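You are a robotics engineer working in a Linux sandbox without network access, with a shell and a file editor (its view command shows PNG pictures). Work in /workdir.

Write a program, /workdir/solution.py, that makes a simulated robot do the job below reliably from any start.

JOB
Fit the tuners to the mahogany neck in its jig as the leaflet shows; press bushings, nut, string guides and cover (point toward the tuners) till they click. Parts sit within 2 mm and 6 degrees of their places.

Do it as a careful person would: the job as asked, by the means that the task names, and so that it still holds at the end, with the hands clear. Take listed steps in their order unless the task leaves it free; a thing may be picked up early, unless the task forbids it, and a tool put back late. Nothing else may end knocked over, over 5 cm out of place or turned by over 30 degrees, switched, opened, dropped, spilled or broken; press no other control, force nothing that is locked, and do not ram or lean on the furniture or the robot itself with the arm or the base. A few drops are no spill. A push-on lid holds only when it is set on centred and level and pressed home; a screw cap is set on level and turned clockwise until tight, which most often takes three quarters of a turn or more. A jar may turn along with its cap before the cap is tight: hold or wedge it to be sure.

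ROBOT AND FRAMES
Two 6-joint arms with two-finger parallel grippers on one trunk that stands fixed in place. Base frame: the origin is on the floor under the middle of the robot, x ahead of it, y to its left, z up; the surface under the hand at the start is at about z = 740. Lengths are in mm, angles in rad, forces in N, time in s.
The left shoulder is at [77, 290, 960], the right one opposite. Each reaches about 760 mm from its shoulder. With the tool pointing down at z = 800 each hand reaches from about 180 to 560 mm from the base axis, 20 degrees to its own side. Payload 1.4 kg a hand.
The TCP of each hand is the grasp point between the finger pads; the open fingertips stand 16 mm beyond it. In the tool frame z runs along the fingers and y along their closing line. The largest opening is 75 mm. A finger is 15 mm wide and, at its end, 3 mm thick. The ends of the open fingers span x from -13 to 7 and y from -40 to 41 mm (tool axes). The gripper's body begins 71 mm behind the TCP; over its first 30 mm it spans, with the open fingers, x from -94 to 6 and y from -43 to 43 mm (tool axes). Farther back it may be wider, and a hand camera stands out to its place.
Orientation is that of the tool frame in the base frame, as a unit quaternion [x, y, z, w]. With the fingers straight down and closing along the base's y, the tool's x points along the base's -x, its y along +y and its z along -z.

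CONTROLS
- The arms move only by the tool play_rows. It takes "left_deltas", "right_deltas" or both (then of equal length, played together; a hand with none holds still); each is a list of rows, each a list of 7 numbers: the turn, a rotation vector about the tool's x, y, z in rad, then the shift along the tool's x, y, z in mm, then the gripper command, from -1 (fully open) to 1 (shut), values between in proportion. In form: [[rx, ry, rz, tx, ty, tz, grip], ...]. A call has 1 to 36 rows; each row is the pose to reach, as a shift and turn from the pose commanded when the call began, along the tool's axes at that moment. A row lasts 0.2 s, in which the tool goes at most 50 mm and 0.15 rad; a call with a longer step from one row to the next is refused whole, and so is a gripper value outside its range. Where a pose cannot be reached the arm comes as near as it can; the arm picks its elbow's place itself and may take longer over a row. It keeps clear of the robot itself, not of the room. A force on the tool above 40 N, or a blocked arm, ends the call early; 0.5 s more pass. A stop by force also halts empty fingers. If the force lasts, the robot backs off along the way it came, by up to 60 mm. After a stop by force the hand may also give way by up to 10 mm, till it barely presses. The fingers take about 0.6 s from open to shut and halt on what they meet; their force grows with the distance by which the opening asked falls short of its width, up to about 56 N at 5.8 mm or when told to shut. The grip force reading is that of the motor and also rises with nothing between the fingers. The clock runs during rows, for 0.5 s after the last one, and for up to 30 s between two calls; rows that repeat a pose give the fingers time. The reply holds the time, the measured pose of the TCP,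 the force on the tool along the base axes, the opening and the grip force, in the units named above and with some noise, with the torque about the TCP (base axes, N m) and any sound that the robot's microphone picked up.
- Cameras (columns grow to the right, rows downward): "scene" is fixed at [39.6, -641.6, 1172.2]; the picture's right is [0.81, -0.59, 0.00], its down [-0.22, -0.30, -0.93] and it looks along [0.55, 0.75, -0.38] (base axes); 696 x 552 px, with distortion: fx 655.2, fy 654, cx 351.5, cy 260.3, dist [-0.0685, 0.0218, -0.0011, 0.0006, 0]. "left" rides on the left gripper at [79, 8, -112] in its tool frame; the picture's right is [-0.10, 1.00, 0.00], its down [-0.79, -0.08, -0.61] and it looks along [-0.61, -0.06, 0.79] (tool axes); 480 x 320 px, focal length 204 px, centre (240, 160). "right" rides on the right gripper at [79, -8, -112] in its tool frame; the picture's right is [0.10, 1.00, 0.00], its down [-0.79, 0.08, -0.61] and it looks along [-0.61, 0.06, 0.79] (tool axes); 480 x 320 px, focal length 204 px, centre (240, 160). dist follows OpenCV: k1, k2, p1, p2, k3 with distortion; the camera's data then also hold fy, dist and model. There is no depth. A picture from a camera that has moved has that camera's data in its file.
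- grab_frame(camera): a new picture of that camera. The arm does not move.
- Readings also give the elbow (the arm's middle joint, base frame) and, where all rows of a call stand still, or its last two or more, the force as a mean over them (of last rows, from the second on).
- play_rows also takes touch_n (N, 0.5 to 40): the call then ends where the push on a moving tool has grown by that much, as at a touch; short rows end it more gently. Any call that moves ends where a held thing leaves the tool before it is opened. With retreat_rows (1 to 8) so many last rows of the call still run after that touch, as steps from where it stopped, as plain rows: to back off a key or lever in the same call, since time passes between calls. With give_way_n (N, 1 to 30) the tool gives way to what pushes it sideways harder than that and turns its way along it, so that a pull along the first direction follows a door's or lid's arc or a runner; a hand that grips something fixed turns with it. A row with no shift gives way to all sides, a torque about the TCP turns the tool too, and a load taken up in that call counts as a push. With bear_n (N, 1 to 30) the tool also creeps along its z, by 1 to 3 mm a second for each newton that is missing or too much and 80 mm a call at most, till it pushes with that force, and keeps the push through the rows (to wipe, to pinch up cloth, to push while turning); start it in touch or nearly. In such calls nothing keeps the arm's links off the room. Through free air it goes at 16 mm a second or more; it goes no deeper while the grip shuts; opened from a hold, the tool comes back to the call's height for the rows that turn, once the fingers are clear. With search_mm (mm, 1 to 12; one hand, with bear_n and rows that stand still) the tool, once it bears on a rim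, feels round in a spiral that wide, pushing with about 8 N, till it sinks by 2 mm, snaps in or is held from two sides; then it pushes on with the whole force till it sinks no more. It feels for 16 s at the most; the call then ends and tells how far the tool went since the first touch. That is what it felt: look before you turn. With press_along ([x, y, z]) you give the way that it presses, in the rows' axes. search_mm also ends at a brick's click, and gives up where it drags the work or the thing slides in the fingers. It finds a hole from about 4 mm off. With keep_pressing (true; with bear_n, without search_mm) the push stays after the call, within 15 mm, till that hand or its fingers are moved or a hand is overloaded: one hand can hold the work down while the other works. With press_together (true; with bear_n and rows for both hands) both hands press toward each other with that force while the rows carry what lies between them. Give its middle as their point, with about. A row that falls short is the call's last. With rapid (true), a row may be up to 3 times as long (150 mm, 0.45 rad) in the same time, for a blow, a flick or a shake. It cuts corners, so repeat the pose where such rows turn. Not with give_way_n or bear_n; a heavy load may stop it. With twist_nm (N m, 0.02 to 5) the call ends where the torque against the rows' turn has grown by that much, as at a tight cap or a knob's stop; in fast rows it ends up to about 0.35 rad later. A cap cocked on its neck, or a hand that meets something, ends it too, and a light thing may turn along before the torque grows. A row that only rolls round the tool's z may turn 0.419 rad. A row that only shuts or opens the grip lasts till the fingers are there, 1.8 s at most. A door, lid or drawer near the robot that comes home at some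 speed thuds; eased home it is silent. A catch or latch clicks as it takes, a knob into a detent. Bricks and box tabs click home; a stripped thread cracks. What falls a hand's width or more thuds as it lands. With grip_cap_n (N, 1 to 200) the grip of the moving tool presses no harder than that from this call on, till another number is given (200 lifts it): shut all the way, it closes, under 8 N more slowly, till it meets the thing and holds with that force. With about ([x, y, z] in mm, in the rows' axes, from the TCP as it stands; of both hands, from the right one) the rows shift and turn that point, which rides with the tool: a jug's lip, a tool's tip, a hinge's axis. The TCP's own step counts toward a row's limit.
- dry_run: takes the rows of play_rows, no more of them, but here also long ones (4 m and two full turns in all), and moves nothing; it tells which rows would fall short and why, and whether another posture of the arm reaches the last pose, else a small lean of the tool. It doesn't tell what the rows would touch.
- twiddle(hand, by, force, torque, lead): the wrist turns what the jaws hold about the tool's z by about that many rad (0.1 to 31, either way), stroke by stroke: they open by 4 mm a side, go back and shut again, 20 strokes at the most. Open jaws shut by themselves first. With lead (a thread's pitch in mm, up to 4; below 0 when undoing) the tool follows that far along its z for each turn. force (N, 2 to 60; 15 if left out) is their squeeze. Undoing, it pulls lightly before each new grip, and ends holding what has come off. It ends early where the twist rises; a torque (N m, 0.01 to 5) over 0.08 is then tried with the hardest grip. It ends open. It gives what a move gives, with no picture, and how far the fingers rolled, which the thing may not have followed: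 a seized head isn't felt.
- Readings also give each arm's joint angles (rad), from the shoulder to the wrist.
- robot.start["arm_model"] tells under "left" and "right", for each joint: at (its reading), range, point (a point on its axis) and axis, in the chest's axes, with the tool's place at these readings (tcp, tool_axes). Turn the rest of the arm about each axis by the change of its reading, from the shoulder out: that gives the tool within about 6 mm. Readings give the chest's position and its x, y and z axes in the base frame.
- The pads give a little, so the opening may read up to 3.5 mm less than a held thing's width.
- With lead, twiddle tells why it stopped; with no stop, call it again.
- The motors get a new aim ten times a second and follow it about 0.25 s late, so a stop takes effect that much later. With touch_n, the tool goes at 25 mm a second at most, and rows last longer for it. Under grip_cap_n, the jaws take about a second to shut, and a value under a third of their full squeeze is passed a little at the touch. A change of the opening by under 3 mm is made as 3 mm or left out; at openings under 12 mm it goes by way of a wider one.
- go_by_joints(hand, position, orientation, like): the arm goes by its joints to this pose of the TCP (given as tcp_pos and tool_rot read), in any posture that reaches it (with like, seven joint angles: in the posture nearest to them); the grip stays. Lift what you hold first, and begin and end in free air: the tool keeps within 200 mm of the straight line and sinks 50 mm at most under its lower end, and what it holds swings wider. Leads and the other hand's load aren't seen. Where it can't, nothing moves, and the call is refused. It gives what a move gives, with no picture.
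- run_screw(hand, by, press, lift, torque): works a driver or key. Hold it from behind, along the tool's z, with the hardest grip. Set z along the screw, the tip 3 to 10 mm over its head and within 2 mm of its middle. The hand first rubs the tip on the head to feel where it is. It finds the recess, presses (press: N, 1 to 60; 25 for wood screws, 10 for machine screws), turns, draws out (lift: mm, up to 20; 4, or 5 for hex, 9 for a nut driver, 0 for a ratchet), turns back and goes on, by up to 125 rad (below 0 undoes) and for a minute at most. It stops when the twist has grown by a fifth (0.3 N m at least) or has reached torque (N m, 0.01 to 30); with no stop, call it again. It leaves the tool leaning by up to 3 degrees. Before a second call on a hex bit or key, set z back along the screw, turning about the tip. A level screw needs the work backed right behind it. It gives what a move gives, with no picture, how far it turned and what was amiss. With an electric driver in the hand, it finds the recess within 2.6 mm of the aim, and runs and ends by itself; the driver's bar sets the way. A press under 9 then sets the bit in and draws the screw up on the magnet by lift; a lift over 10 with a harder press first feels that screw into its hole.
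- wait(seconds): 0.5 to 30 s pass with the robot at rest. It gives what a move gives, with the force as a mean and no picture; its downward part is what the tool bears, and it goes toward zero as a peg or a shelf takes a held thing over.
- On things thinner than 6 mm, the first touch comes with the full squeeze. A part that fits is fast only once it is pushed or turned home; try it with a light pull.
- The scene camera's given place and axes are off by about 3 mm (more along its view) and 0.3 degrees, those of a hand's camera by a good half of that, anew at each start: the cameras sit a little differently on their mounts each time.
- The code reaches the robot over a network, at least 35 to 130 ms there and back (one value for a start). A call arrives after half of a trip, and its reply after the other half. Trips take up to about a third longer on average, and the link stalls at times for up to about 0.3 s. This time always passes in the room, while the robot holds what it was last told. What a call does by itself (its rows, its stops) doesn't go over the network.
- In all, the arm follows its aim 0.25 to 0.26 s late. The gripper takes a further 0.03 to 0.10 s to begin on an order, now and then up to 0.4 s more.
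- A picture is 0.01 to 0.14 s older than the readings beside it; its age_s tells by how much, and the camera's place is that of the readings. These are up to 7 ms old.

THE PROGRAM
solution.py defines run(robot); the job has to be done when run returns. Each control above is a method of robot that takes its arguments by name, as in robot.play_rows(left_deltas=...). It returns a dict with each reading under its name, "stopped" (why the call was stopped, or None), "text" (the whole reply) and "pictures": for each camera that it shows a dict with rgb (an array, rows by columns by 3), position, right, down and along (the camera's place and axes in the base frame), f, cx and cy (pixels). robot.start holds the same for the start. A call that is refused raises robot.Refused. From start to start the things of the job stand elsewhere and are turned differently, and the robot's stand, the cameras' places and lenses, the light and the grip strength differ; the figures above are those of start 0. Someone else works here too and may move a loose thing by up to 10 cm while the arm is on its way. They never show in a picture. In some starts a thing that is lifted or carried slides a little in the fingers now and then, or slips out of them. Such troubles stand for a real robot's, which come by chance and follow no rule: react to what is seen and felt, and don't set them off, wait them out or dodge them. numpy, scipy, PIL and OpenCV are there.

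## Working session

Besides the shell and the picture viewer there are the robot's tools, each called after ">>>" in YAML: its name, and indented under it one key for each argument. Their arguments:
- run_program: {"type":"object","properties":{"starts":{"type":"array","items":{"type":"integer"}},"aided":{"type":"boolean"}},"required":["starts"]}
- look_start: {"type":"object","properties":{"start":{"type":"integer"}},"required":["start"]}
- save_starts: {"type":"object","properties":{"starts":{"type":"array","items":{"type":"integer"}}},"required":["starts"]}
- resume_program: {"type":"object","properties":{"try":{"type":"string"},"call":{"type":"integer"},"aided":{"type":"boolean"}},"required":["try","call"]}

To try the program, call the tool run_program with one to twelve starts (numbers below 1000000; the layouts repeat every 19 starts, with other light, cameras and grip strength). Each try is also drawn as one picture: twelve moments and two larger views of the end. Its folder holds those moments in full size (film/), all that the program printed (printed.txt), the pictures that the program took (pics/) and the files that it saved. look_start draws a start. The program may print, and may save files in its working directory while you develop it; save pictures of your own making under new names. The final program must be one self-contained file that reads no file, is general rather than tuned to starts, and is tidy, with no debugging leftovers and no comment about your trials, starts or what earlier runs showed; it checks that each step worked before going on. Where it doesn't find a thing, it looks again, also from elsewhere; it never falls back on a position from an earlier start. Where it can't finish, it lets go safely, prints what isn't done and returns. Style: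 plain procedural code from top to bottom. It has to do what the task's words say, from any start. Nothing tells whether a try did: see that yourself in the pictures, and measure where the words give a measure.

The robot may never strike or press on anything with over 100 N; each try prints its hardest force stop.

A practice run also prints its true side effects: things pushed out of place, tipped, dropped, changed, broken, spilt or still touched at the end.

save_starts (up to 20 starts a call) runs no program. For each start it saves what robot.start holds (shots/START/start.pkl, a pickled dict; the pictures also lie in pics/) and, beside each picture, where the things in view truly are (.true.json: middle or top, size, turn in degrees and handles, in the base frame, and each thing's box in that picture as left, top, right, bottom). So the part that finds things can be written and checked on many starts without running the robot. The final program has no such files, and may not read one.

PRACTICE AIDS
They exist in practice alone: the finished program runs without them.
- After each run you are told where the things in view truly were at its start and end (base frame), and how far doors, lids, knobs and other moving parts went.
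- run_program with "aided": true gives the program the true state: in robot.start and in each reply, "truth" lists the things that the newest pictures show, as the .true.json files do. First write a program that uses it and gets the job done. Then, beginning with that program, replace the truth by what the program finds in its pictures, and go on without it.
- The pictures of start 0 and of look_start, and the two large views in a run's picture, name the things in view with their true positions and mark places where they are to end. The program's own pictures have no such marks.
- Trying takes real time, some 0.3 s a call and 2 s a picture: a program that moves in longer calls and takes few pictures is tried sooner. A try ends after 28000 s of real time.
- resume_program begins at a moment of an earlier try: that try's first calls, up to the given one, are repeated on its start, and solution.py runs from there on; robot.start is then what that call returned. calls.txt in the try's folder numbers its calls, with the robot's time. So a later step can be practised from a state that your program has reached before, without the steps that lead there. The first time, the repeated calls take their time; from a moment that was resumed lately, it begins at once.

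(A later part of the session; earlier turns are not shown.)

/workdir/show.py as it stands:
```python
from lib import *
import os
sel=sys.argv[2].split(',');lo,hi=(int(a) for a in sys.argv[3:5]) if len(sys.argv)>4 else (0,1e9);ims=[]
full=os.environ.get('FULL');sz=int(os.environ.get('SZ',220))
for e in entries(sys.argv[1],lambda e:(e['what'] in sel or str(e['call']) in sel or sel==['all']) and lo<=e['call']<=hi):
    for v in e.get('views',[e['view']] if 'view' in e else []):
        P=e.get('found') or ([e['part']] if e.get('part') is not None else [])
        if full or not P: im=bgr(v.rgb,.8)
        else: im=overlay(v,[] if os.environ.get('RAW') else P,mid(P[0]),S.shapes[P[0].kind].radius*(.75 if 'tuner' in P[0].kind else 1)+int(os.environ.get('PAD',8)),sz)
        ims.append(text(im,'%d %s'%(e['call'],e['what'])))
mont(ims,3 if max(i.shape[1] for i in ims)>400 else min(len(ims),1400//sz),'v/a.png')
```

```bash
cd /workdir && sed -n 200,460p src/d_parts.py
```

```text
    table = np.array(list(BACKDROP.values()), np.float32)[labels]
    mean = cv2.GaussianBlur(table[..., :3], (0, 0), 1.1)
    variance = cv2.GaussianBlur(table[..., :3] ** 2 + table[..., 3:] ** 2, (0, 0), 1.1) - mean**2
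    tone, rgb = cv2.GaussianBlur(view.tone, (0, 0), 0.6), cv2.GaussianBlur(view.rgb, (0, 0), 0.6)
    grain = (2.2 / (rgb[..., [0, 2, 1]] + 2)) ** 2
    away = tone - mean
    away[..., 2] = np.where(away[..., 2] < 0, away[..., 2] / 4, away[..., 2])
    strange = np.clip((np.sqrt(np.sum(away**2 / (variance + grain), -1)) - 1.8) / 1.8, 0, 1)
    red, blue, light = np.moveaxis(tone, -1, 0)

    def within(value, low, high, margin):
        return np.clip(np.minimum(value - low, high - value) / margin + 1, 0, 1)

    glare = within(rgb[..., 1], 238, 999, 20)
    ivory = within(red, 0.24, 0.35, 0.08) * within(blue, -0.06, 0.13, 0.07) * (0.6 + 0.4 * within(light, 0.2, 9, 0.5))
    brass = within(blue, -9, -0.3, 0.17) * within(red, 0.1, 0.8, 0.2)
    steel = within(red, 0.17, 0.33, 0.1) * within(blue, 0.11, 0.3, 0.1)
    ivory, brass, steel = np.maximum(ivory, glare * (blue > -0.05)), np.maximum(brass, glare * 0.8), np.maximum(steel, glare * (blue > 0.05))
    dark = within(light, -9, -0.9, 0.6)
    view.maps = np.array([strange * (1.7 * ivory + 0.3) - 1, strange * (1.7 * brass + 0.3) - 1, 1.2 * dark - 0.4,
                          strange * (0.8 * steel + 0.8) - 0.6, strange * (0.6 - 0.4 * ivory * (light > 0.2)) - 0.12,
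                          strange * (0.7 * ivory + 0.6) - 0.3], np.float32)
    view.maps[:, (labels == list(BACKDROP).index("any")) | (view.mask > 0)] = 0
    view.slopes = np.dstack([cv2.Sobel(np.sqrt(view.rgb + 2), cv2.CV_32F, *order, scale=1 / 8) for order in ((1, 0), (0, 1))])
    return view.maps


def choose(weights, count):
    """For each row, so many columns drawn evenly by weight, and the weight that each then stands for."""
    total = weights.sum(1) + 1e-9
    running = np.cumsum(weights, 1) / total[:, None] + np.arange(len(weights))[:, None]
    wanted = (np.arange(count) + 0.5) / count + np.arange(len(weights))[:, None]
    index = np.searchsorted(running.ravel(), wanted) - weights.shape[1] * np.arange(len(weights))[:, None]
    return np.clip(index, 0, weights.shape[1] - 1), total / count


def sights_of(model, frames, view):
    """The direction to the camera in each part frame, and the nearest tabulated direction."""
    sight = unit(apply(inverse(frames), view.camera[None, :3, 3])[:, 0] - model.weight)
    return sight, (sight @ SIGHTS.T).argmax(1)


def visible_skin(model, frames, view, count):
    """Points spread evenly over what shows of the part, their materials, and the area of each."""
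    sight, nearest = sights_of(model, frames, view)
    facing = sight @ model.skin[:, 3:6].T
    index, area = choose(np.maximum(facing, 0) * model.skin_seen[nearest] * model.patch, count)
    skin = model.skin[index]
    mirrored = 2 * np.take_along_axis(facing, index, 1)[..., None] * skin[..., 3:6] - sight[:, None]
    low = (skin[..., 6] == STEEL) & (np.sum(mirrored * frames[:, None, 2, :3], -1) < 0.05)
    steep = (skin[..., 6] == IVORY) & (np.sum(skin[..., 3:6] * frames[:, None, 2, :3], -1) < 0.45)
    return apply(frames, skin[..., :3]), np.select([low, steep], [MIRROR, SHADED], skin[..., 6]).astype(int), area


def visible_edges(model, frames, view, count):
    """Points spread along the part's outline and creases, their directions, and the length of each."""
    sight, nearest = sights_of(model, frames, view)
    edges = model.edges
    first, second = sight @ edges[:, 6:9].T > 0, sight @ edges[:, 9:12].T > 0
    crease = np.sum(edges[:, 6:9] * edges[:, 9:12], 1) < 0.5
    shown = ((first != second) + 0.5 * (first & second & crease)) * model.edge_seen[nearest]
    index, step = choose(shown * edges[:, 12] * np.sqrt(np.maximum(1 - (sight @ edges[:, 3:6].T) ** 2, 0)), count)
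    return apply(frames, edges[index, :3]), edges[index, 3:6] @ np.swapaxes(frames[:, :3, :3], 1, 2), step


def unhidden(view, points, pixels):
    """Which points are behind neither the gripper nor the bench."""
    line = points + np.multiply.outer([1.5, 5, 10, 18], unit(view.camera[:3, 3] - points))
    return (sample(view.mask, pixels, cv2.INTER_NEAREST) == 0) & np.all(ground_at(line, S.footing) < line[..., 2] + 0.5, 0)


def resting_lift(model, frames):
    """How far each pose has to be raised to just touch the ground."""
    points = apply(frames, model.hull)
    return (ground_at(points, S.footing) - points[..., 2]).max(-1)


def resolution(view, point):
    return FOCAL / max(project(view.camera, point)[1], 1)


def in_sight(view, point, margin=0.0):
    pixel, depth = project(view.camera, np.asarray(point, float))
    border = 3 + margin * FOCAL / max(depth, 1)
    return (depth > 30 and np.all(pixel > border) and np.all(pixel < np.array(PICTURE[::-1]) - border)
            and not view.mask[int(pixel[1]), int(pixel[0])])


def rough_poses(model, views, spot, count):
    """The poses near a spot that best fit the colours in the views, trying all attitudes."""
    rotations, level = model.attitudes.rotations, model.attitudes.level
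    near = ground_at(spot + np.vstack([circle(0, 0, share * (model.radius + 4), 0, 24) for share in (0.3, 0.6, 1)]))
    if np.ptp(near) < 1:
        keep = level | (np.arange(len(level)) % 3 == 0)
        rotations, level = rotations[keep], level[keep]
    steps = np.linspace(-model.scatter, model.scatter, 7)
    shifts = np.array([(x, y, 0) for x in steps for y in steps if np.hypot(x, y) < 1.1 * model.scatter])
    frames = pose(rotations, spot - rotations @ model.centre)
    hull = apply(frames, model.hull).astype(np.float32)
    lifts = np.stack([(ground_at(hull + shift, S.footing) - hull[..., 2]).max(1) for shift in shifts.astype(np.float32)], 1)
    middle = np.median(lifts, 1, keepdims=True)
    frames, score = shifted(frames, middle * Z), 0
    for view in views:
        points, material, area = visible_skin(model, frames, view, 48)
        centres = spot + shifts + lifts[..., None] * Z
        moves = project(view.camera, centres)[0] - project(view.camera, spot + middle[..., None] * Z)[0]
        pixels = project(view.camera, points)[0][:, None].astype(np.float32) + moves[:, :, None].astype(np.float32)
        pixels[..., 1] = np.clip(pixels[..., 1], 0, PICTURE[0] - 1) + (PICTURE[0] * material[:, None]).astype(np.float32)
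        maps = evidence(view).reshape(-1, PICTURE[1])
        score = score + sample(maps, pixels).sum(-1) * area[:, None] * min(resolution(view, spot), 1.5)
    best = score.argmax(1)
    rows = np.arange(len(best))
    frames, score = shifted(frames, shifts[best] + (lifts[rows, best][:, None] - middle) * Z), score[rows, best]
    chosen = []
    marks = apply(frames, model.hull[::len(model.hull) // 8]) if model.spins else apply(frames, np.outer([0, 12], Z))
    for wanted, quota in ((level, count // 2), (~level, count)):
        left = np.where(wanted, score, -np.inf)
        while len(chosen) < quota and left.max() > -np.inf:
            chosen.append(left.argmax())
            left[length(marks - marks[chosen[-1]]).max(1) < 0.2 * model.radius + 1] = -np.inf
    return frames[chosen], level[chosen]


def edge_errors(model, frames, view, reach, count=72):
    """Matches the part's edges in a view; gives their points, gains, errors in pixels and merits."""
    points, tangents, step = visible_edges(model, frames, view, count)
    pixels, normals, gain, _ = edge_geometry(view.camera, points, tangents)
    steps = np.arange(-np.ceil(reach) - 1, np.ceil(reach) + 1.1, 1.0 if reach > 2.5 else 0.5)
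    slopes = np.dstack([sample(view.slopes[..., k:k + 3].copy(), pixels[:, :, None] + normals[:, :, None] * steps[:, None]).reshape(-1, len(steps), 3)
                        for k in (0, 3)]).reshape(-1, len(steps), 2, 3)
    flat = normals.reshape(-1, 1, 2, 1).astype(np.float32)
    across = length(slopes[:, :, 0] * flat[:, :, 0] + slopes[:, :, 1] * flat[:, :, 1])
    clarity = across**2 / (np.sum(slopes**2, (2, 3)) + 0.02)
    merit = clarity**2 * across / (across + 0.5) * np.exp(-0.5 * (steps / reach) ** 2) * (abs(steps) <= reach)
    error, merit = best_peaks(across, merit, steps)
    free = unhidden(view, points, pixels)
    return points, gain, error.reshape(free.shape), merit.reshape(free.shape) * free, step[:, None] * free


def refine(model, views, frames, prior, rests=True, reaches=(3.0, 2.2, 1.5, 1.0, 0.8)):
    """Pulls the poses onto the edges in the views; the prior is each pose's information matrix."""
    total = np.zeros((len(frames), 6))
    for reach in reaches:
        hub = apply(frames, np.array([model.weight], float))
        slopes, errors, weights, scales = [], [], [], []
        for view in views:
            evidence(view)
            size = resolution(view, hub[0, 0])
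            points, gain, error, merit, step = edge_errors(model, frames, view, max(reach * size, 1.5))
            slopes.append(np.concatenate([np.cross(points - hub, gain), gain], -1))
            errors.append(error)
            weights.append(merit * step * size / 3)
            scales.append(np.full(error.shape, max(reach * size / 3, 0.45)))
        slopes, errors, weights, scales = (np.concatenate(each, 1) for each in (slopes, errors, weights, scales))
        fixed, pull = prior + np.diag([20, 20, 20, 0.1, 0.1, 0.1]), -np.einsum("hij,hj->hi", np.broadcast_to(prior, (len(frames), 6, 6)), total)
        fixed = np.broadcast_to(fixed, (len(frames), 6, 6)).copy()
        if rests:
            fixed[:, 5, 5] += np.where(prior[..., 0, 0] > 1e3, 30, 1)
            pull[:, 5] += np.where(prior[..., 0, 0] > 1e3, 30, 1) * np.clip(resting_lift(model, frames), -2, 2)
        move = np.zeros((len(frames), 6))
        for _ in range(3):
            weight = weights / (scales**2 + (errors - np.einsum("hni,hi->hn", slopes, move)) ** 2)
            weighted = np.swapaxes(slopes * weight[..., None], 1, 2)
            move = np.linalg.solve(fixed + weighted @ slopes, pull[..., None] + weighted @ errors[..., None])[..., 0]
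        total += move
        spin = turn(move[:, :3])
        frames = pose(spin @ frames[:, :3, :3], np.einsum("hij,hj->hi", spin, frames[:, :3, 3] - hub[:, 0]) + hub[:, 0] + move[:, 3:])
    return frames


def appraise(model, views, frames):
    """For each pose: the evidence for it, and the shares of its colours and of its edges that fit."""
    colour = area_seen = edges = length_seen = 1e-6
    for view in views:
        maps, size = evidence(view), resolution(view, frames[0, :3, 3])
        points, material, area = visible_skin(model, frames, view, 240)
        pixels = project(view.camera, points)[0]
        area = (area * min(size, 1.5))[:, None] * unhidden(view, points, pixels)
        area_seen = area_seen + np.sum(area * np.array([1, 1, 1, 1, 0.3, 0.5])[material], 1)
        pixels[..., 1] = np.clip(pixels[..., 1], 0, PICTURE[0] - 1) + PICTURE[0] * material
        colour = colour + np.sum(area * sample(maps.reshape(-1, PICTURE[1]), pixels), 1)
        _, _, error, merit, step = edge_errors(model, frames, view, 1.5, 120)
        step = step * min(size, 1.5)
        edges = edges + np.sum(merit * np.exp(-(error / (0.5 + 0.25 * size)) ** 2) * step, 1)
        length_seen = length_seen + step.sum(1)
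    return colour + 4 * (edges - 0.15 * length_seen), colour / area_seen, edges / length_seen


def views_on(views, spot, count=3):
    """The few views that show a spot best."""
    showing = [view for view in views if in_sight(view, spot, 6)]
    return sorted(showing, key=lambda view: length(view.camera[:3, 3] - spot) + 60 * (not in_sight(view, spot, 25)))[:count]


def new_part(kind, frame, **facts):
    """A part is fitted once it is in its place, and lodged if it is stuck there askew."""
    return Record(kind=kind, frame=frame, fitted=False, lodged=False, inspected=False, tries=0, failed=[], **facts)


def identify(kinds, views, spot):
    """The part of one of these kinds that best explains what the views show at a spot."""
    best = None
    for kind in kinds:
        model = S.shapes[kind]
        frames, level = rough_poses(model, views, spot, 16)
        prior = np.where(level[:, None, None], np.diag([3e4, 3e4, 0, 0, 0, 0]), np.diag([8.0, 8, 0, 0, 0, 0]))
        frames = refine(model, views, frames, prior)
        score, colour, edges = appraise(model, views, frames)
        uneven = np.ptp(ground_at(apply(frames, model.hull * 1.2 - 0.2 * np.array(model.weight))), axis=1) > 1
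        score -= abs(score) * (np.where(level, 0, np.where(uneven, 0.03, 0.12)) + 0.05 * np.maximum(abs(resting_lift(model, frames)) - 1, 0))
        k = score.argmax()
        if best is None or score[k] > best.score:
            best = new_part(kind, frames[k], score=score[k], colour=colour[k], edges=edges[k])
    return best


def spots_of(views, material, size, least, area):
    """Places on the bench where a material shows in the views, the clearest first."""
    grid = np.stack(np.meshgrid(np.arange(*area[0], 1.5), np.arange(*area[1], 1.5), indexing="ij"), -1)
    points = np.dstack([grid, ground_at(grid, S.footing) + 6])
    total, weights = 0, 0.02
    for view in views:
        pixels, depth = project(view.camera, points)
        weight = (depth > 30) * (sample(view.mask, pixels, cv2.INTER_NEAREST) == 0) * (200 / length(points - view.camera[:3, 3])) ** 5
        total, weights = total + weight * np.maximum(sample(evidence(view)[material], pixels), 0), weights + weight
    smooth = cv2.GaussianBlur(total / weights, (0, 0), size / 1.5)
    peaks = (smooth >= cv2.dilate(smooth, np.ones((9, 9)))) & (smooth > least)
    return points[peaks][np.argsort(-smooth[peaks])]


def middle_of(part):
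    return apply(part.frame, np.array([S.shapes[part.kind].weight], float))[0]


def distance_to(part, point):
    model = S.shapes[part.kind]
    return length((apply(part.frame, model.skin[:, :3]) - point)[:, :2]).min()


def find_parts(views, area, kinds=None, known=()):
    """All parts that the views show within an area, ((least x, greatest x), (least y, greatest y))."""
    found = []
    for material, size, least in ((IVORY, 5, 0.18), (BRASS, 3.5, 0.2), (STEEL, 3, 0.13)):
        wanted = [kind for kind, model in S.shapes.items() if model.colour == material and (kinds is None or kind in kinds)]
        for spot in spots_of(views, material, size, least, area) if wanted else []:
            showing = views_on(views, spot)
            if not showing or any(distance_to(part, spot) < 3 for part in [*known, *(each for each in found if each.edges > 0.3)]):
                continue
            part = identify(wanted, showing, spot)
            if abs(resting_lift(S.shapes[part.kind], part.frame)) < 4 and part.colour > 0.15 and part.edges > 0.12 and part.colour + 3 * part.edges > 0.95:
                found.append(part)
    kept = []
    for part in sorted(found, key=lambda part: -part.score):
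        if all(distance_to(better, middle_of(part)) > 2.5 for better in [*kept, *known]):
            kept.append(part)
    return kept
```

```bash
cd /workdir && SZ=260 python show.py 051_start3 inspect,before 1491 1640
```

```text
(no output)
```

View /workdir/v/a.png

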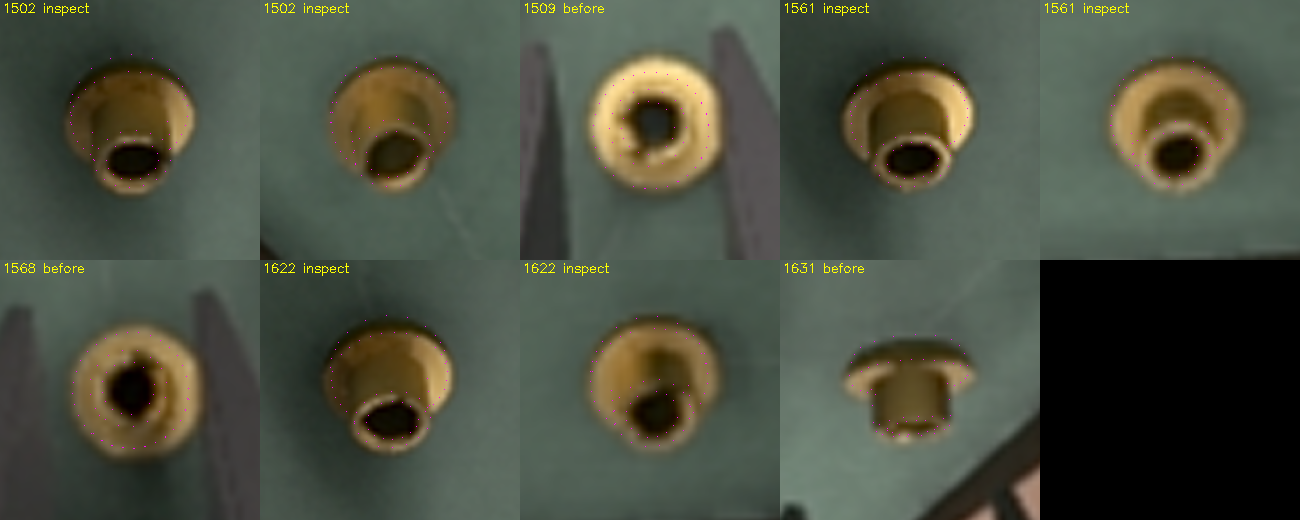

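```bash
cd /workdir && sed -n 437,535p runs/051_start0/log.txt | grep -v 'settle' | cut -c1-230 | sed 's/views=//; s/truth_=//'
```

```text
478 checkpoint name=the tuners
499 neck m200/116,m215/140,m271/228,m203/166 off=[115.3  -9.5  -6.2],[112.6  -9.6  -5.8],[109.5  -9.6  -5.4] neck=[  0.1   0.1   0.6 115.1  -9.7 764.1] [([605.0, 210.0, 777.0], 0, [764.0, 791.0])]
499 neckgrip choice=[90.  0. 15.] cost=1.06
505 nudge ask=-5,33,-11,-22,0,-8 cmd=-12,33,-11,-22,0,-16 got=-7,35,-14,-21,-1,-9
506 nudge ask=-3,0,-3,0,0,0 cmd=-3,0,-3,0,0,0 got=-2,1,-5,-2,0,-1
507 shut miss=[-0.2 -0.5 -0.3  2.  -0.2  0.5] width=46.80
508 carried m102/45 off=[116.7  -8.   -2.9],[113.8  -8.1  -3.7],[110.5  -8.1  -4.6] roll=-0.21
510 carried m107/47 off=[116.5  -9.1  -2.4],[114.2  -9.1  -2.9],[111.5  -9.2  -3.5] roll=-0.20
512 carried m116/43 off=[108.9  -8.9  22.1],[106.4  -8.9  21.6],[103.5  -8.9  21.1] roll=1.14
514 carried m130/44 off=[100.1  -6.6  44.3],[100.4  -6.7  47.4],[100.7  -6.7  51.1] roll=-0.97
516 carried m138/47 off=[-4.8  0.9 40. ],[-4.3  0.9 40.7],[-3.7  0.9 41.6] roll=1.06
520 carried m137/49,m306/178 off=[-5.  -0.1 40.9],[-5.4 -0.1 40.7],[-5.9 -0.1 40.5] roll=1.55
521 nudge ask=-1,26,10,-53,0,-3 cmd=-1,46,10,-53,0,-3 got=-3,20,6,-42,-7,-7
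523 carried m135/50,m337/175 off=[-0.9  0.2 36. ],[ 0.1  0.2 34. ],[ 1.1  0.1 31.6] roll=0.57
524 nudge ask=4,3,12,-19,10,6 cmd=11,3,12,-19,14,14 got=5,6,7,-24,7,9
526 carried m135/53,m350/183 off=[ 3.2  0.9 31.8],[ 2.3  0.9 31.1],[ 1.3  0.9 30.4] roll=0.13
527 nudge ask=2,0,5,0,0,-3 cmd=2,0,5,0,0,-11 got=4,0,3,0,0,-4
529 carried m127/49,m343/174 off=[ 0.9 -0.3 30.7],[ 1.2 -0.3 30.2],[ 1.4 -0.3 29.7] roll=0.36
530 nudge ask=0,19,17,-35,2,0 cmd=0,19,17,-35,2,0 got=1,10,19,-35,0,0
532 carried m132/52,m337/173 off=[ 0.2 -1.  24.2],[ 0.9 -1.  23.4],[ 1.6 -1.  22.4] roll=0.03
533 nudge ask=0,-20,0,16,5,0 cmd=0,-49,2,27,3,0 got=-1,-10,0,12,5,-1
535 carried m127/50,m329/170 off=[-1.8 -0.  25.7],[-1.1 -0.  26.1],[-0.4 -0.  26.5] roll=0.25
536 nudge ask=0,-11,0,3,0,3 cmd=0,-11,0,3,0,10 got=1,-14,4,5,2,7
538 carried m128/49,m331/168 off=[-0.3  0.4 29.8],[-1.2  0.4 30.6],[-2.2  0.4 31.5] roll=-0.07
539 nudge ask=1,29,0,-22,0,0 cmd=2,49,0,-33,0,0 got=0,17,-2,-17,-2,0
541 carried m125/46,m335/175 off=[ 0.9 -0.3 24.9],[ 0.3 -0.3 25. ],[-0.4 -0.3 25.2] roll=-0.08
542 nudge ask=0,12,5,-13,0,0 cmd=0,12,7,-13,0,0 got=0,16,2,-11,2,-2
544 carried m125/49,m324/163 off=[ 0.3 -0.2 18.1],[-0.1 -0.2 18.6],[-0.4 -0.2 19.2] roll=0.31
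545 nudge ask=0,19,11,-30,0,0 cmd=0,19,11,-30,0,0 got=-1,23,14,-33,-2,0
547 carried m120/48,m316/166 off=[-0.4 -0.3  6.3],[-0.9 -0.3  7.7],[-1.5 -0.3  9.3] roll=-0.04
548 nudge ask=0,10,0,-10,0,0 cmd=0,10,0,-10,0,0 got=1,5,-2,-2,0,0
550 carried m116/40,m310/161 off=[-0.7 -0.5  5.9],[-1.7 -0.5  6.3],[-2.8 -0.5  6.7] roll=0.07
551 nudge ask=0,9,0,-13,1,-3 cmd=0,9,0,-13,1,-11 got=0,5,2,-10,-3,-4
553 carried m109/39,m332/180 off=[-0.6 -0.7  6.4],[-0.3 -0.7  5.2],[ 0.1 -0.7  3.8] roll=-0.11
554 nudge ask=0,5,0,-5,5,0 cmd=0,5,0,-5,5,0 got=-1,4,0,-7,0,-1
556 carried m114/42,m331/176 off=[-0.4 -0.5  6.3],[ 0.9 -0.5  4. ],[ 2.3 -0.5  1.5] roll=-0.36
557 nudge ask=3,0,3,0,10,5 cmd=3,0,4,0,10,13 got=1,0,0,-2,3,1
559 carried m118/46,m327/168 off=[ 0.  -0.4  6.2],[ 1.2 -0.5  3.9],[ 2.5 -0.5  1.3] roll=-0.40
560 nudge ask=3,0,3,0,9,5 cmd=3,0,3,0,9,5 got=0,0,0,2,2,0
562 carried m117/45,m335/179 off=[ 0.4 -0.2  5.9],[ 1.3 -0.2  4. ],[ 2.4 -0.2  1.7] roll=-0.47
563 nudge ask=3,0,3,0,8,4 cmd=3,0,3,0,8,4 got=2,0,0,-2,4,2
565 carried m120/47,m329/178 off=[ 0.5 -0.2  5.8],[ 1.4 -0.2  4.1],[ 2.5 -0.2  2.1] roll=-0.40
566 nudge ask=3,0,4,0,7,4 cmd=3,0,4,0,7,4 got=2,0,0,0,8,4
568 carried m118/47,m313/165 off=[1.1 0.3 4.9],[1.5 0.3 3.8],[2.  0.3 2.5] roll=-0.56
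569 nudge ask=2,0,4,0,4,3 cmd=2,0,4,0,4,3 got=0,0,2,0,0,0
571 carried m120/48,m320/169 off=[1.3 0.3 4.8],[1.7 0.3 3.8],[2.1 0.3 2.5] roll=-0.79
572 nudge ask=3,0,0,8,5,4 cmd=3,0,0,17,5,4 got=3,-4,3,-5,9,3
574 carried m122/50,m320/171 off=[1.4 0.6 4.5],[1.7 0.6 3.6],[2.  0.6 2.5] roll=-0.98
575 nudge ask=3,0,0,8,4,4 cmd=3,0,0,8,4,4 got=4,0,0,2,7,4
577 carried m121/49,m319/169 off=[1.7 0.9 4.1],[1.8 0.9 3.5],[1.9 0.9 2.9] roll=-1.11
578 nudge ask=3,0,0,9,3,4 cmd=3,0,0,9,3,4 got=3,0,0,0,9,3
580 carried m118/45,m324/165 off=[1.8 1.  4. ],[1.8 1.  3.6],[1.7 1.  3.3] roll=-1.06
581 nudge ask=3,0,0,8,2,4 cmd=3,0,0,8,2,4 got=2,0,-2,1,3,2
583 carried m121/47,m329/170 off=[1.7 1.  3.9],[1.7 1.  3.6],[1.7 1.  3.4] roll=-0.88
584 nudge ask=3,0,0,8,2,3 cmd=3,0,0,8,2,3 got=2,0,2,0,6,2
586 carried m123/49,m335/178 off=[1.4 0.7 4.2],[1.6 0.7 4. ],[1.7 0.7 3.7] roll=-0.84
587 nudge ask=2,1,0,6,1,3 cmd=2,1,0,6,1,3 got=2,0,-2,2,5,3
589 carried m122/49,m327/169 off=[1.3 0.9 4.2],[1.4 0.9 4. ],[1.4 0.9 3.7] roll=-0.73
590 nudge ask=3,2,0,5,1,3 cmd=3,2,0,5,1,3 got=0,0,0,2,0,0
592 carried m115/43,m328/173 off=[1.2 0.7 4.3],[1.2 0.7 4.1],[1.2 0.7 3.8] roll=-0.64
593 nudge ask=2,13,0,-4,1,2 cmd=2,13,0,-15,1,2 got=3,0,0,-2,8,4
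618 neck m327/138,m143/73,m282/216,m149/123 off=[-0.1  2.1 -0.1],[0.2 2.1 0.1],[0.4 2.1 0.4] neck=[  0.1  -0.1  -0.    0.3   2.2 770.2] [([492.0, 221.0, 783.0], 0, [770.0, 797.0])]
618 setback trouble=the neck doesn't lie true
639 neck m145/73,m269/201,m148/120,m326/141 off=[-0.2  2.3 -0.1],[0.2 2.3 0. ],[0.8 2.3 0.2] neck=[  0.    0.1  -0.1   0.1   2.3 770.2] [([492.0, 221.0, 783.0], 0, [770.0, 797.0])]
639 neckgrip choice=[90.  5.  3.] cost=0.02
646 nudge ask=-3,29,3,-27,0,-9 cmd=-3,29,3,-27,0,-9 got=-3,28,1,-25,-2,-10
647 shut miss=[ 0.2  0.2 -0.1  0.   0.4 -0.4] width=47.20
648 carried m146/47 off=[-0.6  2.2 -0.3],[0.1 2.2 0.8],[0.9 2.2 2.1] roll=-0.21
650 carried m148/50 off=[-0.8  2.1 -0.2],[-0.1  2.1  1. ],[0.7 2.1 2.3] roll=0.05
654 carried m152/53,m292/148 off=[-0.6  2.   0.7],[-0.2  2.   0.9],[0.3 2.  1.1] roll=0.28
655 nudge ask=0,0,0,-3,-8,0 cmd=0,0,0,-3,-17,0 got=0,-2,0,0,-3,-2
657 carried m142/46,m293/147 off=[-0.8  1.8  0.9],[-0.2  1.8  0.9],[0.5 1.8 0.8] roll=0.45
658 nudge ask=0,0,0,-3,-7,0 cmd=0,0,0,-3,-7,0 got=0,2,0,0,0,2
660 carried m145/48,m296/147 off=[-1.1  1.7  1.2],[-0.3  1.7  0.9],[0.6 1.7 0.7] roll=0.73
661 nudge ask=0,0,0,-4,-6,0 cmd=0,0,0,-4,-6,0 got=0,0,0,-2,-2,-2
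663 carried m150/54,m309/156 off=[-1.1  1.6  1.3],[-0.3  1.6  1. ],[0.6 1.6 0.6] roll=0.79
664 nudge ask=0,0,0,-4,-6,0 cmd=0,0,0,-4,-6,0 got=-4,0,0,0,-7,-2
666 carried m152/55,m290/144 off=[-1.1  1.7  1.2],[-0.3  1.7  1. ],[0.7 1.7 0.7] roll=0.86
667 nudge ask=2,0,0,-3,-5,4 cmd=5,0,0,-3,-5,9 got=4,0,0,0,0,0
669 carried m150/52,m291/140 off=[-1.1  1.5  1.3],[-0.3  1.5  1.1],[0.6 1.5 0.9] roll=0.93
670 nudge ask=2,0,0,-3,-4,4 cmd=2,0,0,-3,-4,4 got=0,0,0,0,0,2
672 carried m149/51,m295/150 off=[-1.   1.5  1.3],[-0.4  1.5  1.3],[0.4 1.5 1.4] roll=0.84
673 nudge ask=1,0,0,-3,-5,3 cmd=1,0,0,-3,-5,3 got=0,0,0,0,-2,0
675 carried m149/52,m303/150 off=[-0.9  1.7  1.2],[-0.2  1.7  1.4],[0.5 1.7 1.6] roll=0.87
676 nudge ask=2,0,0,-3,-5,3 cmd=2,0,0,-3,-5,3 got=2,0,0,0,0,0
678 carried m148/51,m306/150 off=[-1.   1.6  1.2],[-0.3  1.6  1.3],[0.5 1.6 1.3] roll=0.91
679 nudge ask=2,0,0,-3,-5,3 cmd=2,0,0,-3,-5,3 got=0,0,0,0,-1,0
681 carried m148/52,m312/154 off=[-1.   1.4  0.9],[-0.3  1.4  1.2],[0.5 1.4 1.5] roll=0.89
682 nudge ask=1,0,0,-3,-6,2 cmd=1,0,0,-3,-6,2 got=0,0,0,0,0,0
684 carried m143/48,m298/148 off=[-1.   1.3  1.1],[-0.3  1.3  1. ],[0.6 1.3 0.9] roll=0.99
685 nudge ask=1,0,0,-3,-5,3 cmd=1,0,0,-3,-5,3 got=-2,0,0,-2,-7,0
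687 carried m145/48,m312/155 off=[-0.7  0.5  1.4],[0.  0.5 1.2],[0.8 0.5 1. ] roll=0.99
688 nudge ask=1,0,11,-17,0,3 cmd=1,0,11,-17,0,3 got=2,0,1,-2,0,0
713 neck m326/139,m139/69,m266/203,m155/128 off=[0.2 1.2 0.1],[0.3 1.2 0.4],[0.4 1.2 0.7] neck=[  0.1   0.2  -0.    0.6   1.3 770.4] [([493.0, 221.0, 783.0], 0, [770.0, 797.0])]
713 checkpoint name=the neck
723 inspect m99/25,m150/16 part=<bushing [-95.8 -56.5 740.2] t0 c0.81 e0.45> found=<bushing [-96.1 -57.1 740.4] t0 c0.69 e0.54>
```

```bash
cd /workdir && sed -n 462,575p runs/051_start3/log.txt | grep -v 'settle' | sed 's/views=//; s/truth_=//; s/m[0-9]*\/[0-9]*,*//g; s/ask=[^ ]* //' | cut -c1-170 | awk '/nudge/{printf "   %s %s\n",$3,$4;next}{printf "%s",$0; if($0!~/carried/)printf "\n"}'; sed -n 1963,1992p runs/051_start0/log.txt | grep -v 'settle' | sed 's/views=//; s/truth_=//; s/m[0-9]*\/[0-9]*,*//g; s/ask=[^ ]* //' | cut -c1-170 | awk '/nudge/{printf "   %s %s\n",$3,$4;next}{printf "%s",$0; if($0!~/carried/)printf "\n"}'
```

```text
654 checkpoint name=the tuners
675 neck  off=[115.3  10.3  -6. ],[122.2  10.2  -5.7],[130.1  10.1  -5.4] neck=[  0.1   0.1  -1.6 114.9  10.3 764.3] [([564.0, 230.0, 777.0], 0, [764.0, 791.0])]
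675 neckgrip choice=[90.  5. 12.] cost=0.57
   cmd=-3,28,0,-27,0,-3 got=-3,26,-4,-26,0,-2
682 shut miss=[0.2 0.  0.1 1.2 0.1 0.5] width=46.90
683 carried  off=[115.5   9.7  -5.9],[122.3   9.6  -5.1],[130.1   9.5  -4.1] roll=0.26685 carried  off=[116.2   8.7  -4.1],[122.8   8.6  -3.7],[130.5   8.5  -3.2] roll=0.78687 carried  off=[111.3   9.9  19.6],[117.8   9.8  21.9],[125.2   9.7  24.5] roll=2.14689 carried  off=[103.6   9.   46. ],[104.8   9.   47. ],[106.2   9.   48.1] roll=-0.34691 carried  off=[-0.2 -1.3 44.5],[-1.5 -1.3 43.8],[-3.  -1.3 42.9] roll=0.07695 carried  off=[-1.  -1.2 45.1],[-2.1 -1.2 44.2],[-3.2 -1.2 43.2] roll=-0.34   cmd=0,57,3,-35,5,-13 got=0,33,1,-34,3,-3
698 carried  off=[ 2.3 -1.2 34.6],[ 1.9 -1.2 35. ],[ 1.5 -1.2 35.4] roll=-0.80   cmd=-9,10,2,0,0,-3 got=-6,10,0,-2,4,-2
701 carried  off=[ 0.4 -0.4 28.9],[ 0.2 -0.4 30.6],[-0.1 -0.4 32.4] roll=-0.36   cmd=-5,31,6,-30,-14,-4 got=-5,26,4,-21,-19,-2
704 carried  off=[ 1.  -1.6 25.5],[ 0.2 -1.6 22.4],[-0.6 -1.7 18.8] roll=0.16   cmd=0,-47,-2,34,7,-4 got=0,-14,-2,17,7,-7
707 carried  off=[-2.1  0.  27.3],[-1.6  0.  26.1],[-1.1 -0.  24.8] roll=0.46   cmd=0,-11,0,0,3,0 got=2,-8,0,4,7,0
710 carried  off=[-1.7  1.4 28.2],[-1.2  1.4 28.7],[-0.8  1.4 29.4] roll=0.23   cmd=10,-5,0,0,0,14 got=3,-6,0,2,0,7
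713 carried  off=[-0.1  0.4 30.9],[-0.6  0.4 30.9],[-1.1  0.4 30.9] roll=0.08   cmd=1,49,9,-41,0,0 got=2,16,11,-34,0,0
716 carried  off=[ 1.2 -0.1 24.8],[ 1.1 -0.1 24.6],[ 0.9 -0.1 24.5] roll=-0.13   cmd=1,-46,2,27,0,0 got=2,-16,0,23,1,0
719 carried  off=[-2.4 -0.7 28.6],[-2.1 -0.7 29. ],[-1.8 -0.7 29.4] roll=0.14   cmd=-7,-3,0,-15,0,0 got=-5,-1,0,-7,-1,0
722 carried  off=[-0.9 -0.9 29.3],[-0.5 -0.9 29.8],[-0.1 -0.9 30.3] roll=-0.36   cmd=-2,-2,0,0,0,0 got=0,-2,0,-5,1,0
725 carried  off=[ 0.6 -1.  30.6],[ 0.9 -1.  30.8],[ 1.2 -1.  31.1] roll=-0.73   cmd=-2,0,0,12,0,0 got=-2,-2,1,2,-1,0
728 carried  off=[ 0.8 -0.4 30.3],[ 0.7 -0.4 31. ],[ 0.6 -0.4 31.9] roll=-0.80   cmd=-1,49,0,-27,0,0 got=0,23,2,-16,1,0
731 carried  off=[ 0.4 -0.3 22.9],[ 0.2 -0.3 23.5],[-0.2 -0.3 24.1] roll=-0.19   cmd=0,-46,0,25,0,0 got=2,-18,0,14,0,0
734 carried  off=[ 0.   0.2 27.9],[-0.4  0.2 28.6],[-0.9  0.2 29.5] roll=-0.43   cmd=0,45,0,-28,0,0 got=-2,20,0,-14,0,0
737 carried  off=[ 0.1  0.2 22.4],[-0.2  0.2 22.9],[-0.7  0.2 23.6] roll=-0.02   cmd=0,24,10,-28,0,0 got=0,21,3,-26,0,0
740 carried  off=[ 1.7  0.2 14.9],[ 1.4  0.2 15.5],[ 0.9  0.2 16.3] roll=0.06   cmd=0,20,14,-30,0,0 got=0,17,18,-37,0,0
743 carried  off=[1.1 0.1 7. ],[0.8 0.1 7.2],[0.3 0.1 7.4] roll=-0.04   cmd=0,9,6,-12,0,0 got=0,9,2,-5,-1,2
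746 carried  off=[-0.2 -0.2  5.3],[-0.4 -0.3  4. ],[-0.5 -0.3  2.5] roll=0.26   cmd=7,13,5,-18,6,0 got=3,2,0,-4,0,0
772 neck  off=[-0.3  1.4  0.1],[-0.5  1.4  0.4],[-0.7  1.4  0.6] neck=[  0.1   0.2  -0.   -0.3   1.4 770.4] [([442.0, 221.0, 783.0], 0, [770.0, 797.0])]
772 setback trouble=the neck doesn't lie true
793 neck  off=[-0.4  1.8  0.3],[-0.5  1.8  0.5],[-0.7  1.8  0.8] neck=[  0.1   0.3  -0.   -0.4   1.8 770.6] [([442.0, 221.0, 783.0], 0, [770.0, 797.0])]
793 neckgrip choice=[-90.   5.   0.] cost=0.00
   cmd=2,24,14,-33,-1,3 got=2,22,14,-30,-2,2
   cmd=0,1,0,-8,0,3 got=-2,2,3,-14,-4,3
802 shut miss=[-0.1  0.1 -0.  -0.2 -0.8 -2.4] width=46.20
803 carried  off=[-0.   1.6 -0.2],[-0.6  1.6  0.9],[-1.2  1.6  2.1] roll=-0.22805 carried  off=[ 0.1  2.1 -0.4],[-0.5  2.1  0.9],[-1.3  2.1  2.3] roll=-0.54809 carried  off=[-0.  2. -1.],[-0.5  2.   0.8],[-1.1  1.9  3. ] roll=-0.79   cmd=1,2,-26,29,-12,0 got=0,2,-5,10,-5,0
812 carried  off=[ 0.2  1.7 -0.4],[-0.6  1.7  1.3],[-1.5  1.7  3.2] roll=-0.79   cmd=1,2,-13,17,-7,0 got=0,3,-10,14,-2,2
815 carried  off=[0.7 1.4 0.5],[-0.5  1.4  2. ],[-1.9  1.4  3.8] roll=-0.73   cmd=0,4,-13,15,-8,-11 got=2,7,-18,21,-2,0
818 carried  off=[0.8 1.6 1.2],[-0.4  1.6  3.5],[-1.8  1.6  6. ] roll=-0.34   cmd=0,4,-5,3,-9,-4 got=0,2,-7,9,-5,-2
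821 carried  off=[1.  0.6 3.3],[-0.3  0.6  4.3],[-1.7  0.6  5.5] roll=-0.15   cmd=0,4,-2,0,-4,-5 got=-2,3,-7,7,-7,-2
824 carried  off=[0.9 0.1 4.3],[-0.1  0.1  4.2],[-1.2  0.1  4.1] roll=0.34   cmd=0,14,0,-15,0,-4 got=-2,5,-5,2,2,-1
850 neck  off=[-0.5  1.7  0.2],[-0.6  1.7  0.6],[-0.8  1.7  1. ] neck=[  0.1   0.1  -0.   -0.4   1.7 770.5] [([442.0, 221.0, 783.0], 0, [770.0, 797.0])]
850 setback trouble=the neck doesn't lie true
871 neck  off=[-0.5  1.7  0.3],[-0.5  1.7  0.5],[-0.6  1.7  0.8] neck=[  0.1  -0.1  -0.   -0.5   1.8 770.6] [([442.0, 221.0, 783.0], 0, [770.0, 797.0])]
871 neckgrip choice=[-90.   5.   0.] cost=0.00
   cmd=-10,31,9,-33,0,2 got=-7,30,11,-31,-1,0
879 shut miss=[-0.   0.3 -0.2 -1.  -1.3 -1.2] width=46.20
880 carried  off=[-0.4  1.9  0.1],[-0.9  1.9  1.1],[-1.5  1.9  2.2] roll=-1.15882 carried  off=[0.  2.2 0.3],[-0.7  2.2  1.3],[-1.5  2.2  2.4] roll=-1.49886 carried  off=[ 0.5  2.3 -0.8],[-0.5  2.3  1.2],[-1.6  2.3  3.4] roll=-1.60   cmd=0,10,-41,43,-13,-11 got=0,7,-17,23,-6,-1
889 carried  off=[0.  2.  0.1],[-0.9  2.   1.7],[-1.9  2.   3.5] roll=-0.67   cmd=0,5,-16,16,-9,-3 got=0,10,-23,24,-5,0
892 carried  off=[0.4 1.3 1.3],[-0.5  1.3  2.5],[-1.4  1.3  3.8] roll=0.15   cmd=0,0,-2,1,-6,-3 got=0,2,-3,4,0,0
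895 carried  off=[0.5 1.4 1.6],[-0.4  1.4  2.7],[-1.4  1.4  4. ] roll=0.38   cmd=0,0,-1,0,-6,-4 got=-1,1,-6,7,-3,-2
898 carried  off=[0.8 1.5 1.7],[-0.2  1.5  2.9],[-1.3  1.5  4.2] roll=0.42   cmd=0,0,-1,0,-6,-4 got=1,0,0,-2,0,-2
901 carried  off=[0.7 1.2 2. ],[-0.1  1.2  2.9],[-1.1  1.2  4. ] roll=0.27   cmd=0,0,-1,0,-5,-3 got=0,0,0,2,-2,0
904 carried  off=[0.6 1.3 2.1],[-0.2  1.3  3. ],[-1.   1.3  4.1] roll=0.27   cmd=0,0,0,0,-5,-3 got=-1,0,0,0,0,0
907 carried  off=[0.5 1.2 2.3],[-0.1  1.2  3.1],[-0.9  1.2  3.9] roll=0.31   cmd=0,0,0,0,-4,-2 got=1,0,-1,1,0,0
910 carried  off=[0.6 1.  2.5],[-0.   1.   3.3],[-0.8  1.   4.1] roll=0.32   cmd=0,0,0,0,-4,-2 got=-1,0,0,0,-2,-2
913 carried  off=[0.6 1.4 2.4],[-0.   1.4  3.3],[-0.8  1.4  4.3] roll=0.46   cmd=8,0,0,-6,-2,0 got=3,0,-2,0,0,0
916 carried  off=[0.6 1.3 2.4],[-0.1  1.3  3.2],[-0.9  1.3  4.2] roll=0.61   cmd=2,0,0,-2,-2,-1 got=0,2,0,0,0,0
919 carried  off=[0.7 1.3 2.3],[-0.1  1.3  3.1],[-1.   1.3  3.9] roll=0.75   cmd=2,0,0,-2,-2,-2 got=2,0,0,0,0,0
922 carried  off=[0.7 1.5 2.2],[-0.   1.5  3. ],[-0.9  1.5  3.8] roll=0.68   cmd=3,0,0,-2,-3,-1 got=0,0,0,0,-2,0
925 carried  off=[0.7 1.5 2.2],[-0.   1.5  3. ],[-0.9  1.5  3.9] roll=0.76   cmd=3,0,0,-2,-3,-1 got=0,0,0,-1,0,0
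928 carried  off=[0.7 1.5 2.2],[-0.   1.5  3.1],[-0.8  1.5  4. ] roll=0.76   cmd=3,0,0,-2,-3,-1 got=0,0,0,0,0,0
931 carried  off=[0.8 1.4 2.2],[0.1 1.4 3.1],[-0.7  1.4  4.2] roll=0.60   cmd=2,15,0,-9,-3,-1 got=0,0,0,0,0,0
957 neck  off=[-0.6  0.5  0.2],[-0.8  0.5  0.5],[-1.1  0.5  1. ] neck=[  0.1   0.1   0.   -0.5   0.6 770.5] [([441.0, 220.0, 783.0], 0, [770.0, 797.0])]
957 checkpoint name=the neck
967 inspect  part=<bushing [-105.7    4.   746. ] t74 c0.80 e0.42> found=<bushing [-104.8    4.4  744.9] t69 c0.75 e0.34>
2241 checkpoint name=string guide 2
2261 neck  off=[-0.4  2.4 -0. ],[-0.1  2.4  0.5],[0.3 2.4 1. ] neck=[  0.1   0.2  -0.1  -0.    2.5 770.3] [([492.0, 222.0, 783.0], 0, [770.0, 797.0])]
2261 final off=[-0.4  2.4 -0. ],[-0.1  2.4  0.5],[0.3 2.4 1. ]
2283 neck  off=[-0.5  2.3 -0. ],[0.1 2.3 0. ],[0.7 2.3 0.1] neck=[  0.    0.3  -0.1  -0.1   2.6 770.3] [([492.0, 222.0, 783.0], 0, [770.0, 797.0])]
2283 neckgrip choice=[90.  5.  3.] cost=0.02
   cmd=-3,23,8,-29,-1,-1 got=-5,25,6,-26,-4,-3
2290 shut miss=[-0.1  0.3 -0.   0.2  0.6 -0.6] width=47.20
2291 carried  off=[-0.4  2.8  0.4],[0.4 2.8 0.5],[1.3 2.8 0.6] roll=-0.282293 carried  off=[-0.5  2.3  0.6],[0.3 2.3 0.6],[1.2 2.3 0.5] roll=-0.182297 carried  off=[-0.5  2.8  1. ],[0.2 2.8 0.5],[ 1.   2.8 -0.1] roll=0.10   cmd=13,0,-23,25,0,17 got=6,0,-2,2,-2,2
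2300 carried  off=[-0.5  2.6  1. ],[0.1 2.6 0.7],[0.9 2.6 0.2] roll=0.20   cmd=6,0,-9,13,0,8 got=3,1,-7,23,0,13
2303 carried  off=[-0.6  1.7  1.4],[-2.8  1.6  1.3],[-5.2  1.6  1.1] roll=1.09   cmd=3,2,-10,0,0,-13 got=0,2,-3,3,0,-1
2306 carried  off=[-0.7  1.4  1.6],[-2.8  1.3  1.5],[-5.2  1.3  1.4] roll=1.26   cmd=2,0,-5,-15,0,-6 got=2,0,-4,-2,0,-4
2309 carried  off=[-1.   1.2  1.8],[-1.9  1.2  1.8],[-3.   1.2  1.7] roll=1.43   cmd=2,0,-4,-4,0,-2 got=2,2,-8,2,5,-5
2312 carried  off=[-0.4  1.   1.6],[0.6 1.  3.3],[1.7 1.  5.2] roll=0.87   cmd=0,2,0,0,-6,11 got=0,2,-4,2,0,0
2315 carried  off=[0.  1.  1.1],[0.9 1.  3.1],[1.9 1.  5.5] roll=0.66   cmd=0,10,0,-5,-7,2 got=0,5,-1,2,0,2
2341 neck  off=[0.2 1.2 0. ],[1.  1.2 0.1],[1.9 1.2 0.1] neck=[  0.   -0.   -0.2   0.6   1.4 770.3] [([493.0, 221.0, 783.0], 0, [770.0, 797.0])]
2341 setback trouble=the neck doesn't lie true
2362 neck  off=[-0.3  1.3  0.3],[0.7 1.3 0.6],[1.9 1.3 0.9] neck=[  0.1   0.3  -0.2   0.2   1.5 770.6] [([493.0, 221.0, 783.0], 0, [770.0, 797.0])]
2362 final off=[-0.3  1.3  0.3],[0.7 1.3 0.6],[1.9 1.3 0.9]
2362 checkpoint name=the last check of the neck
```

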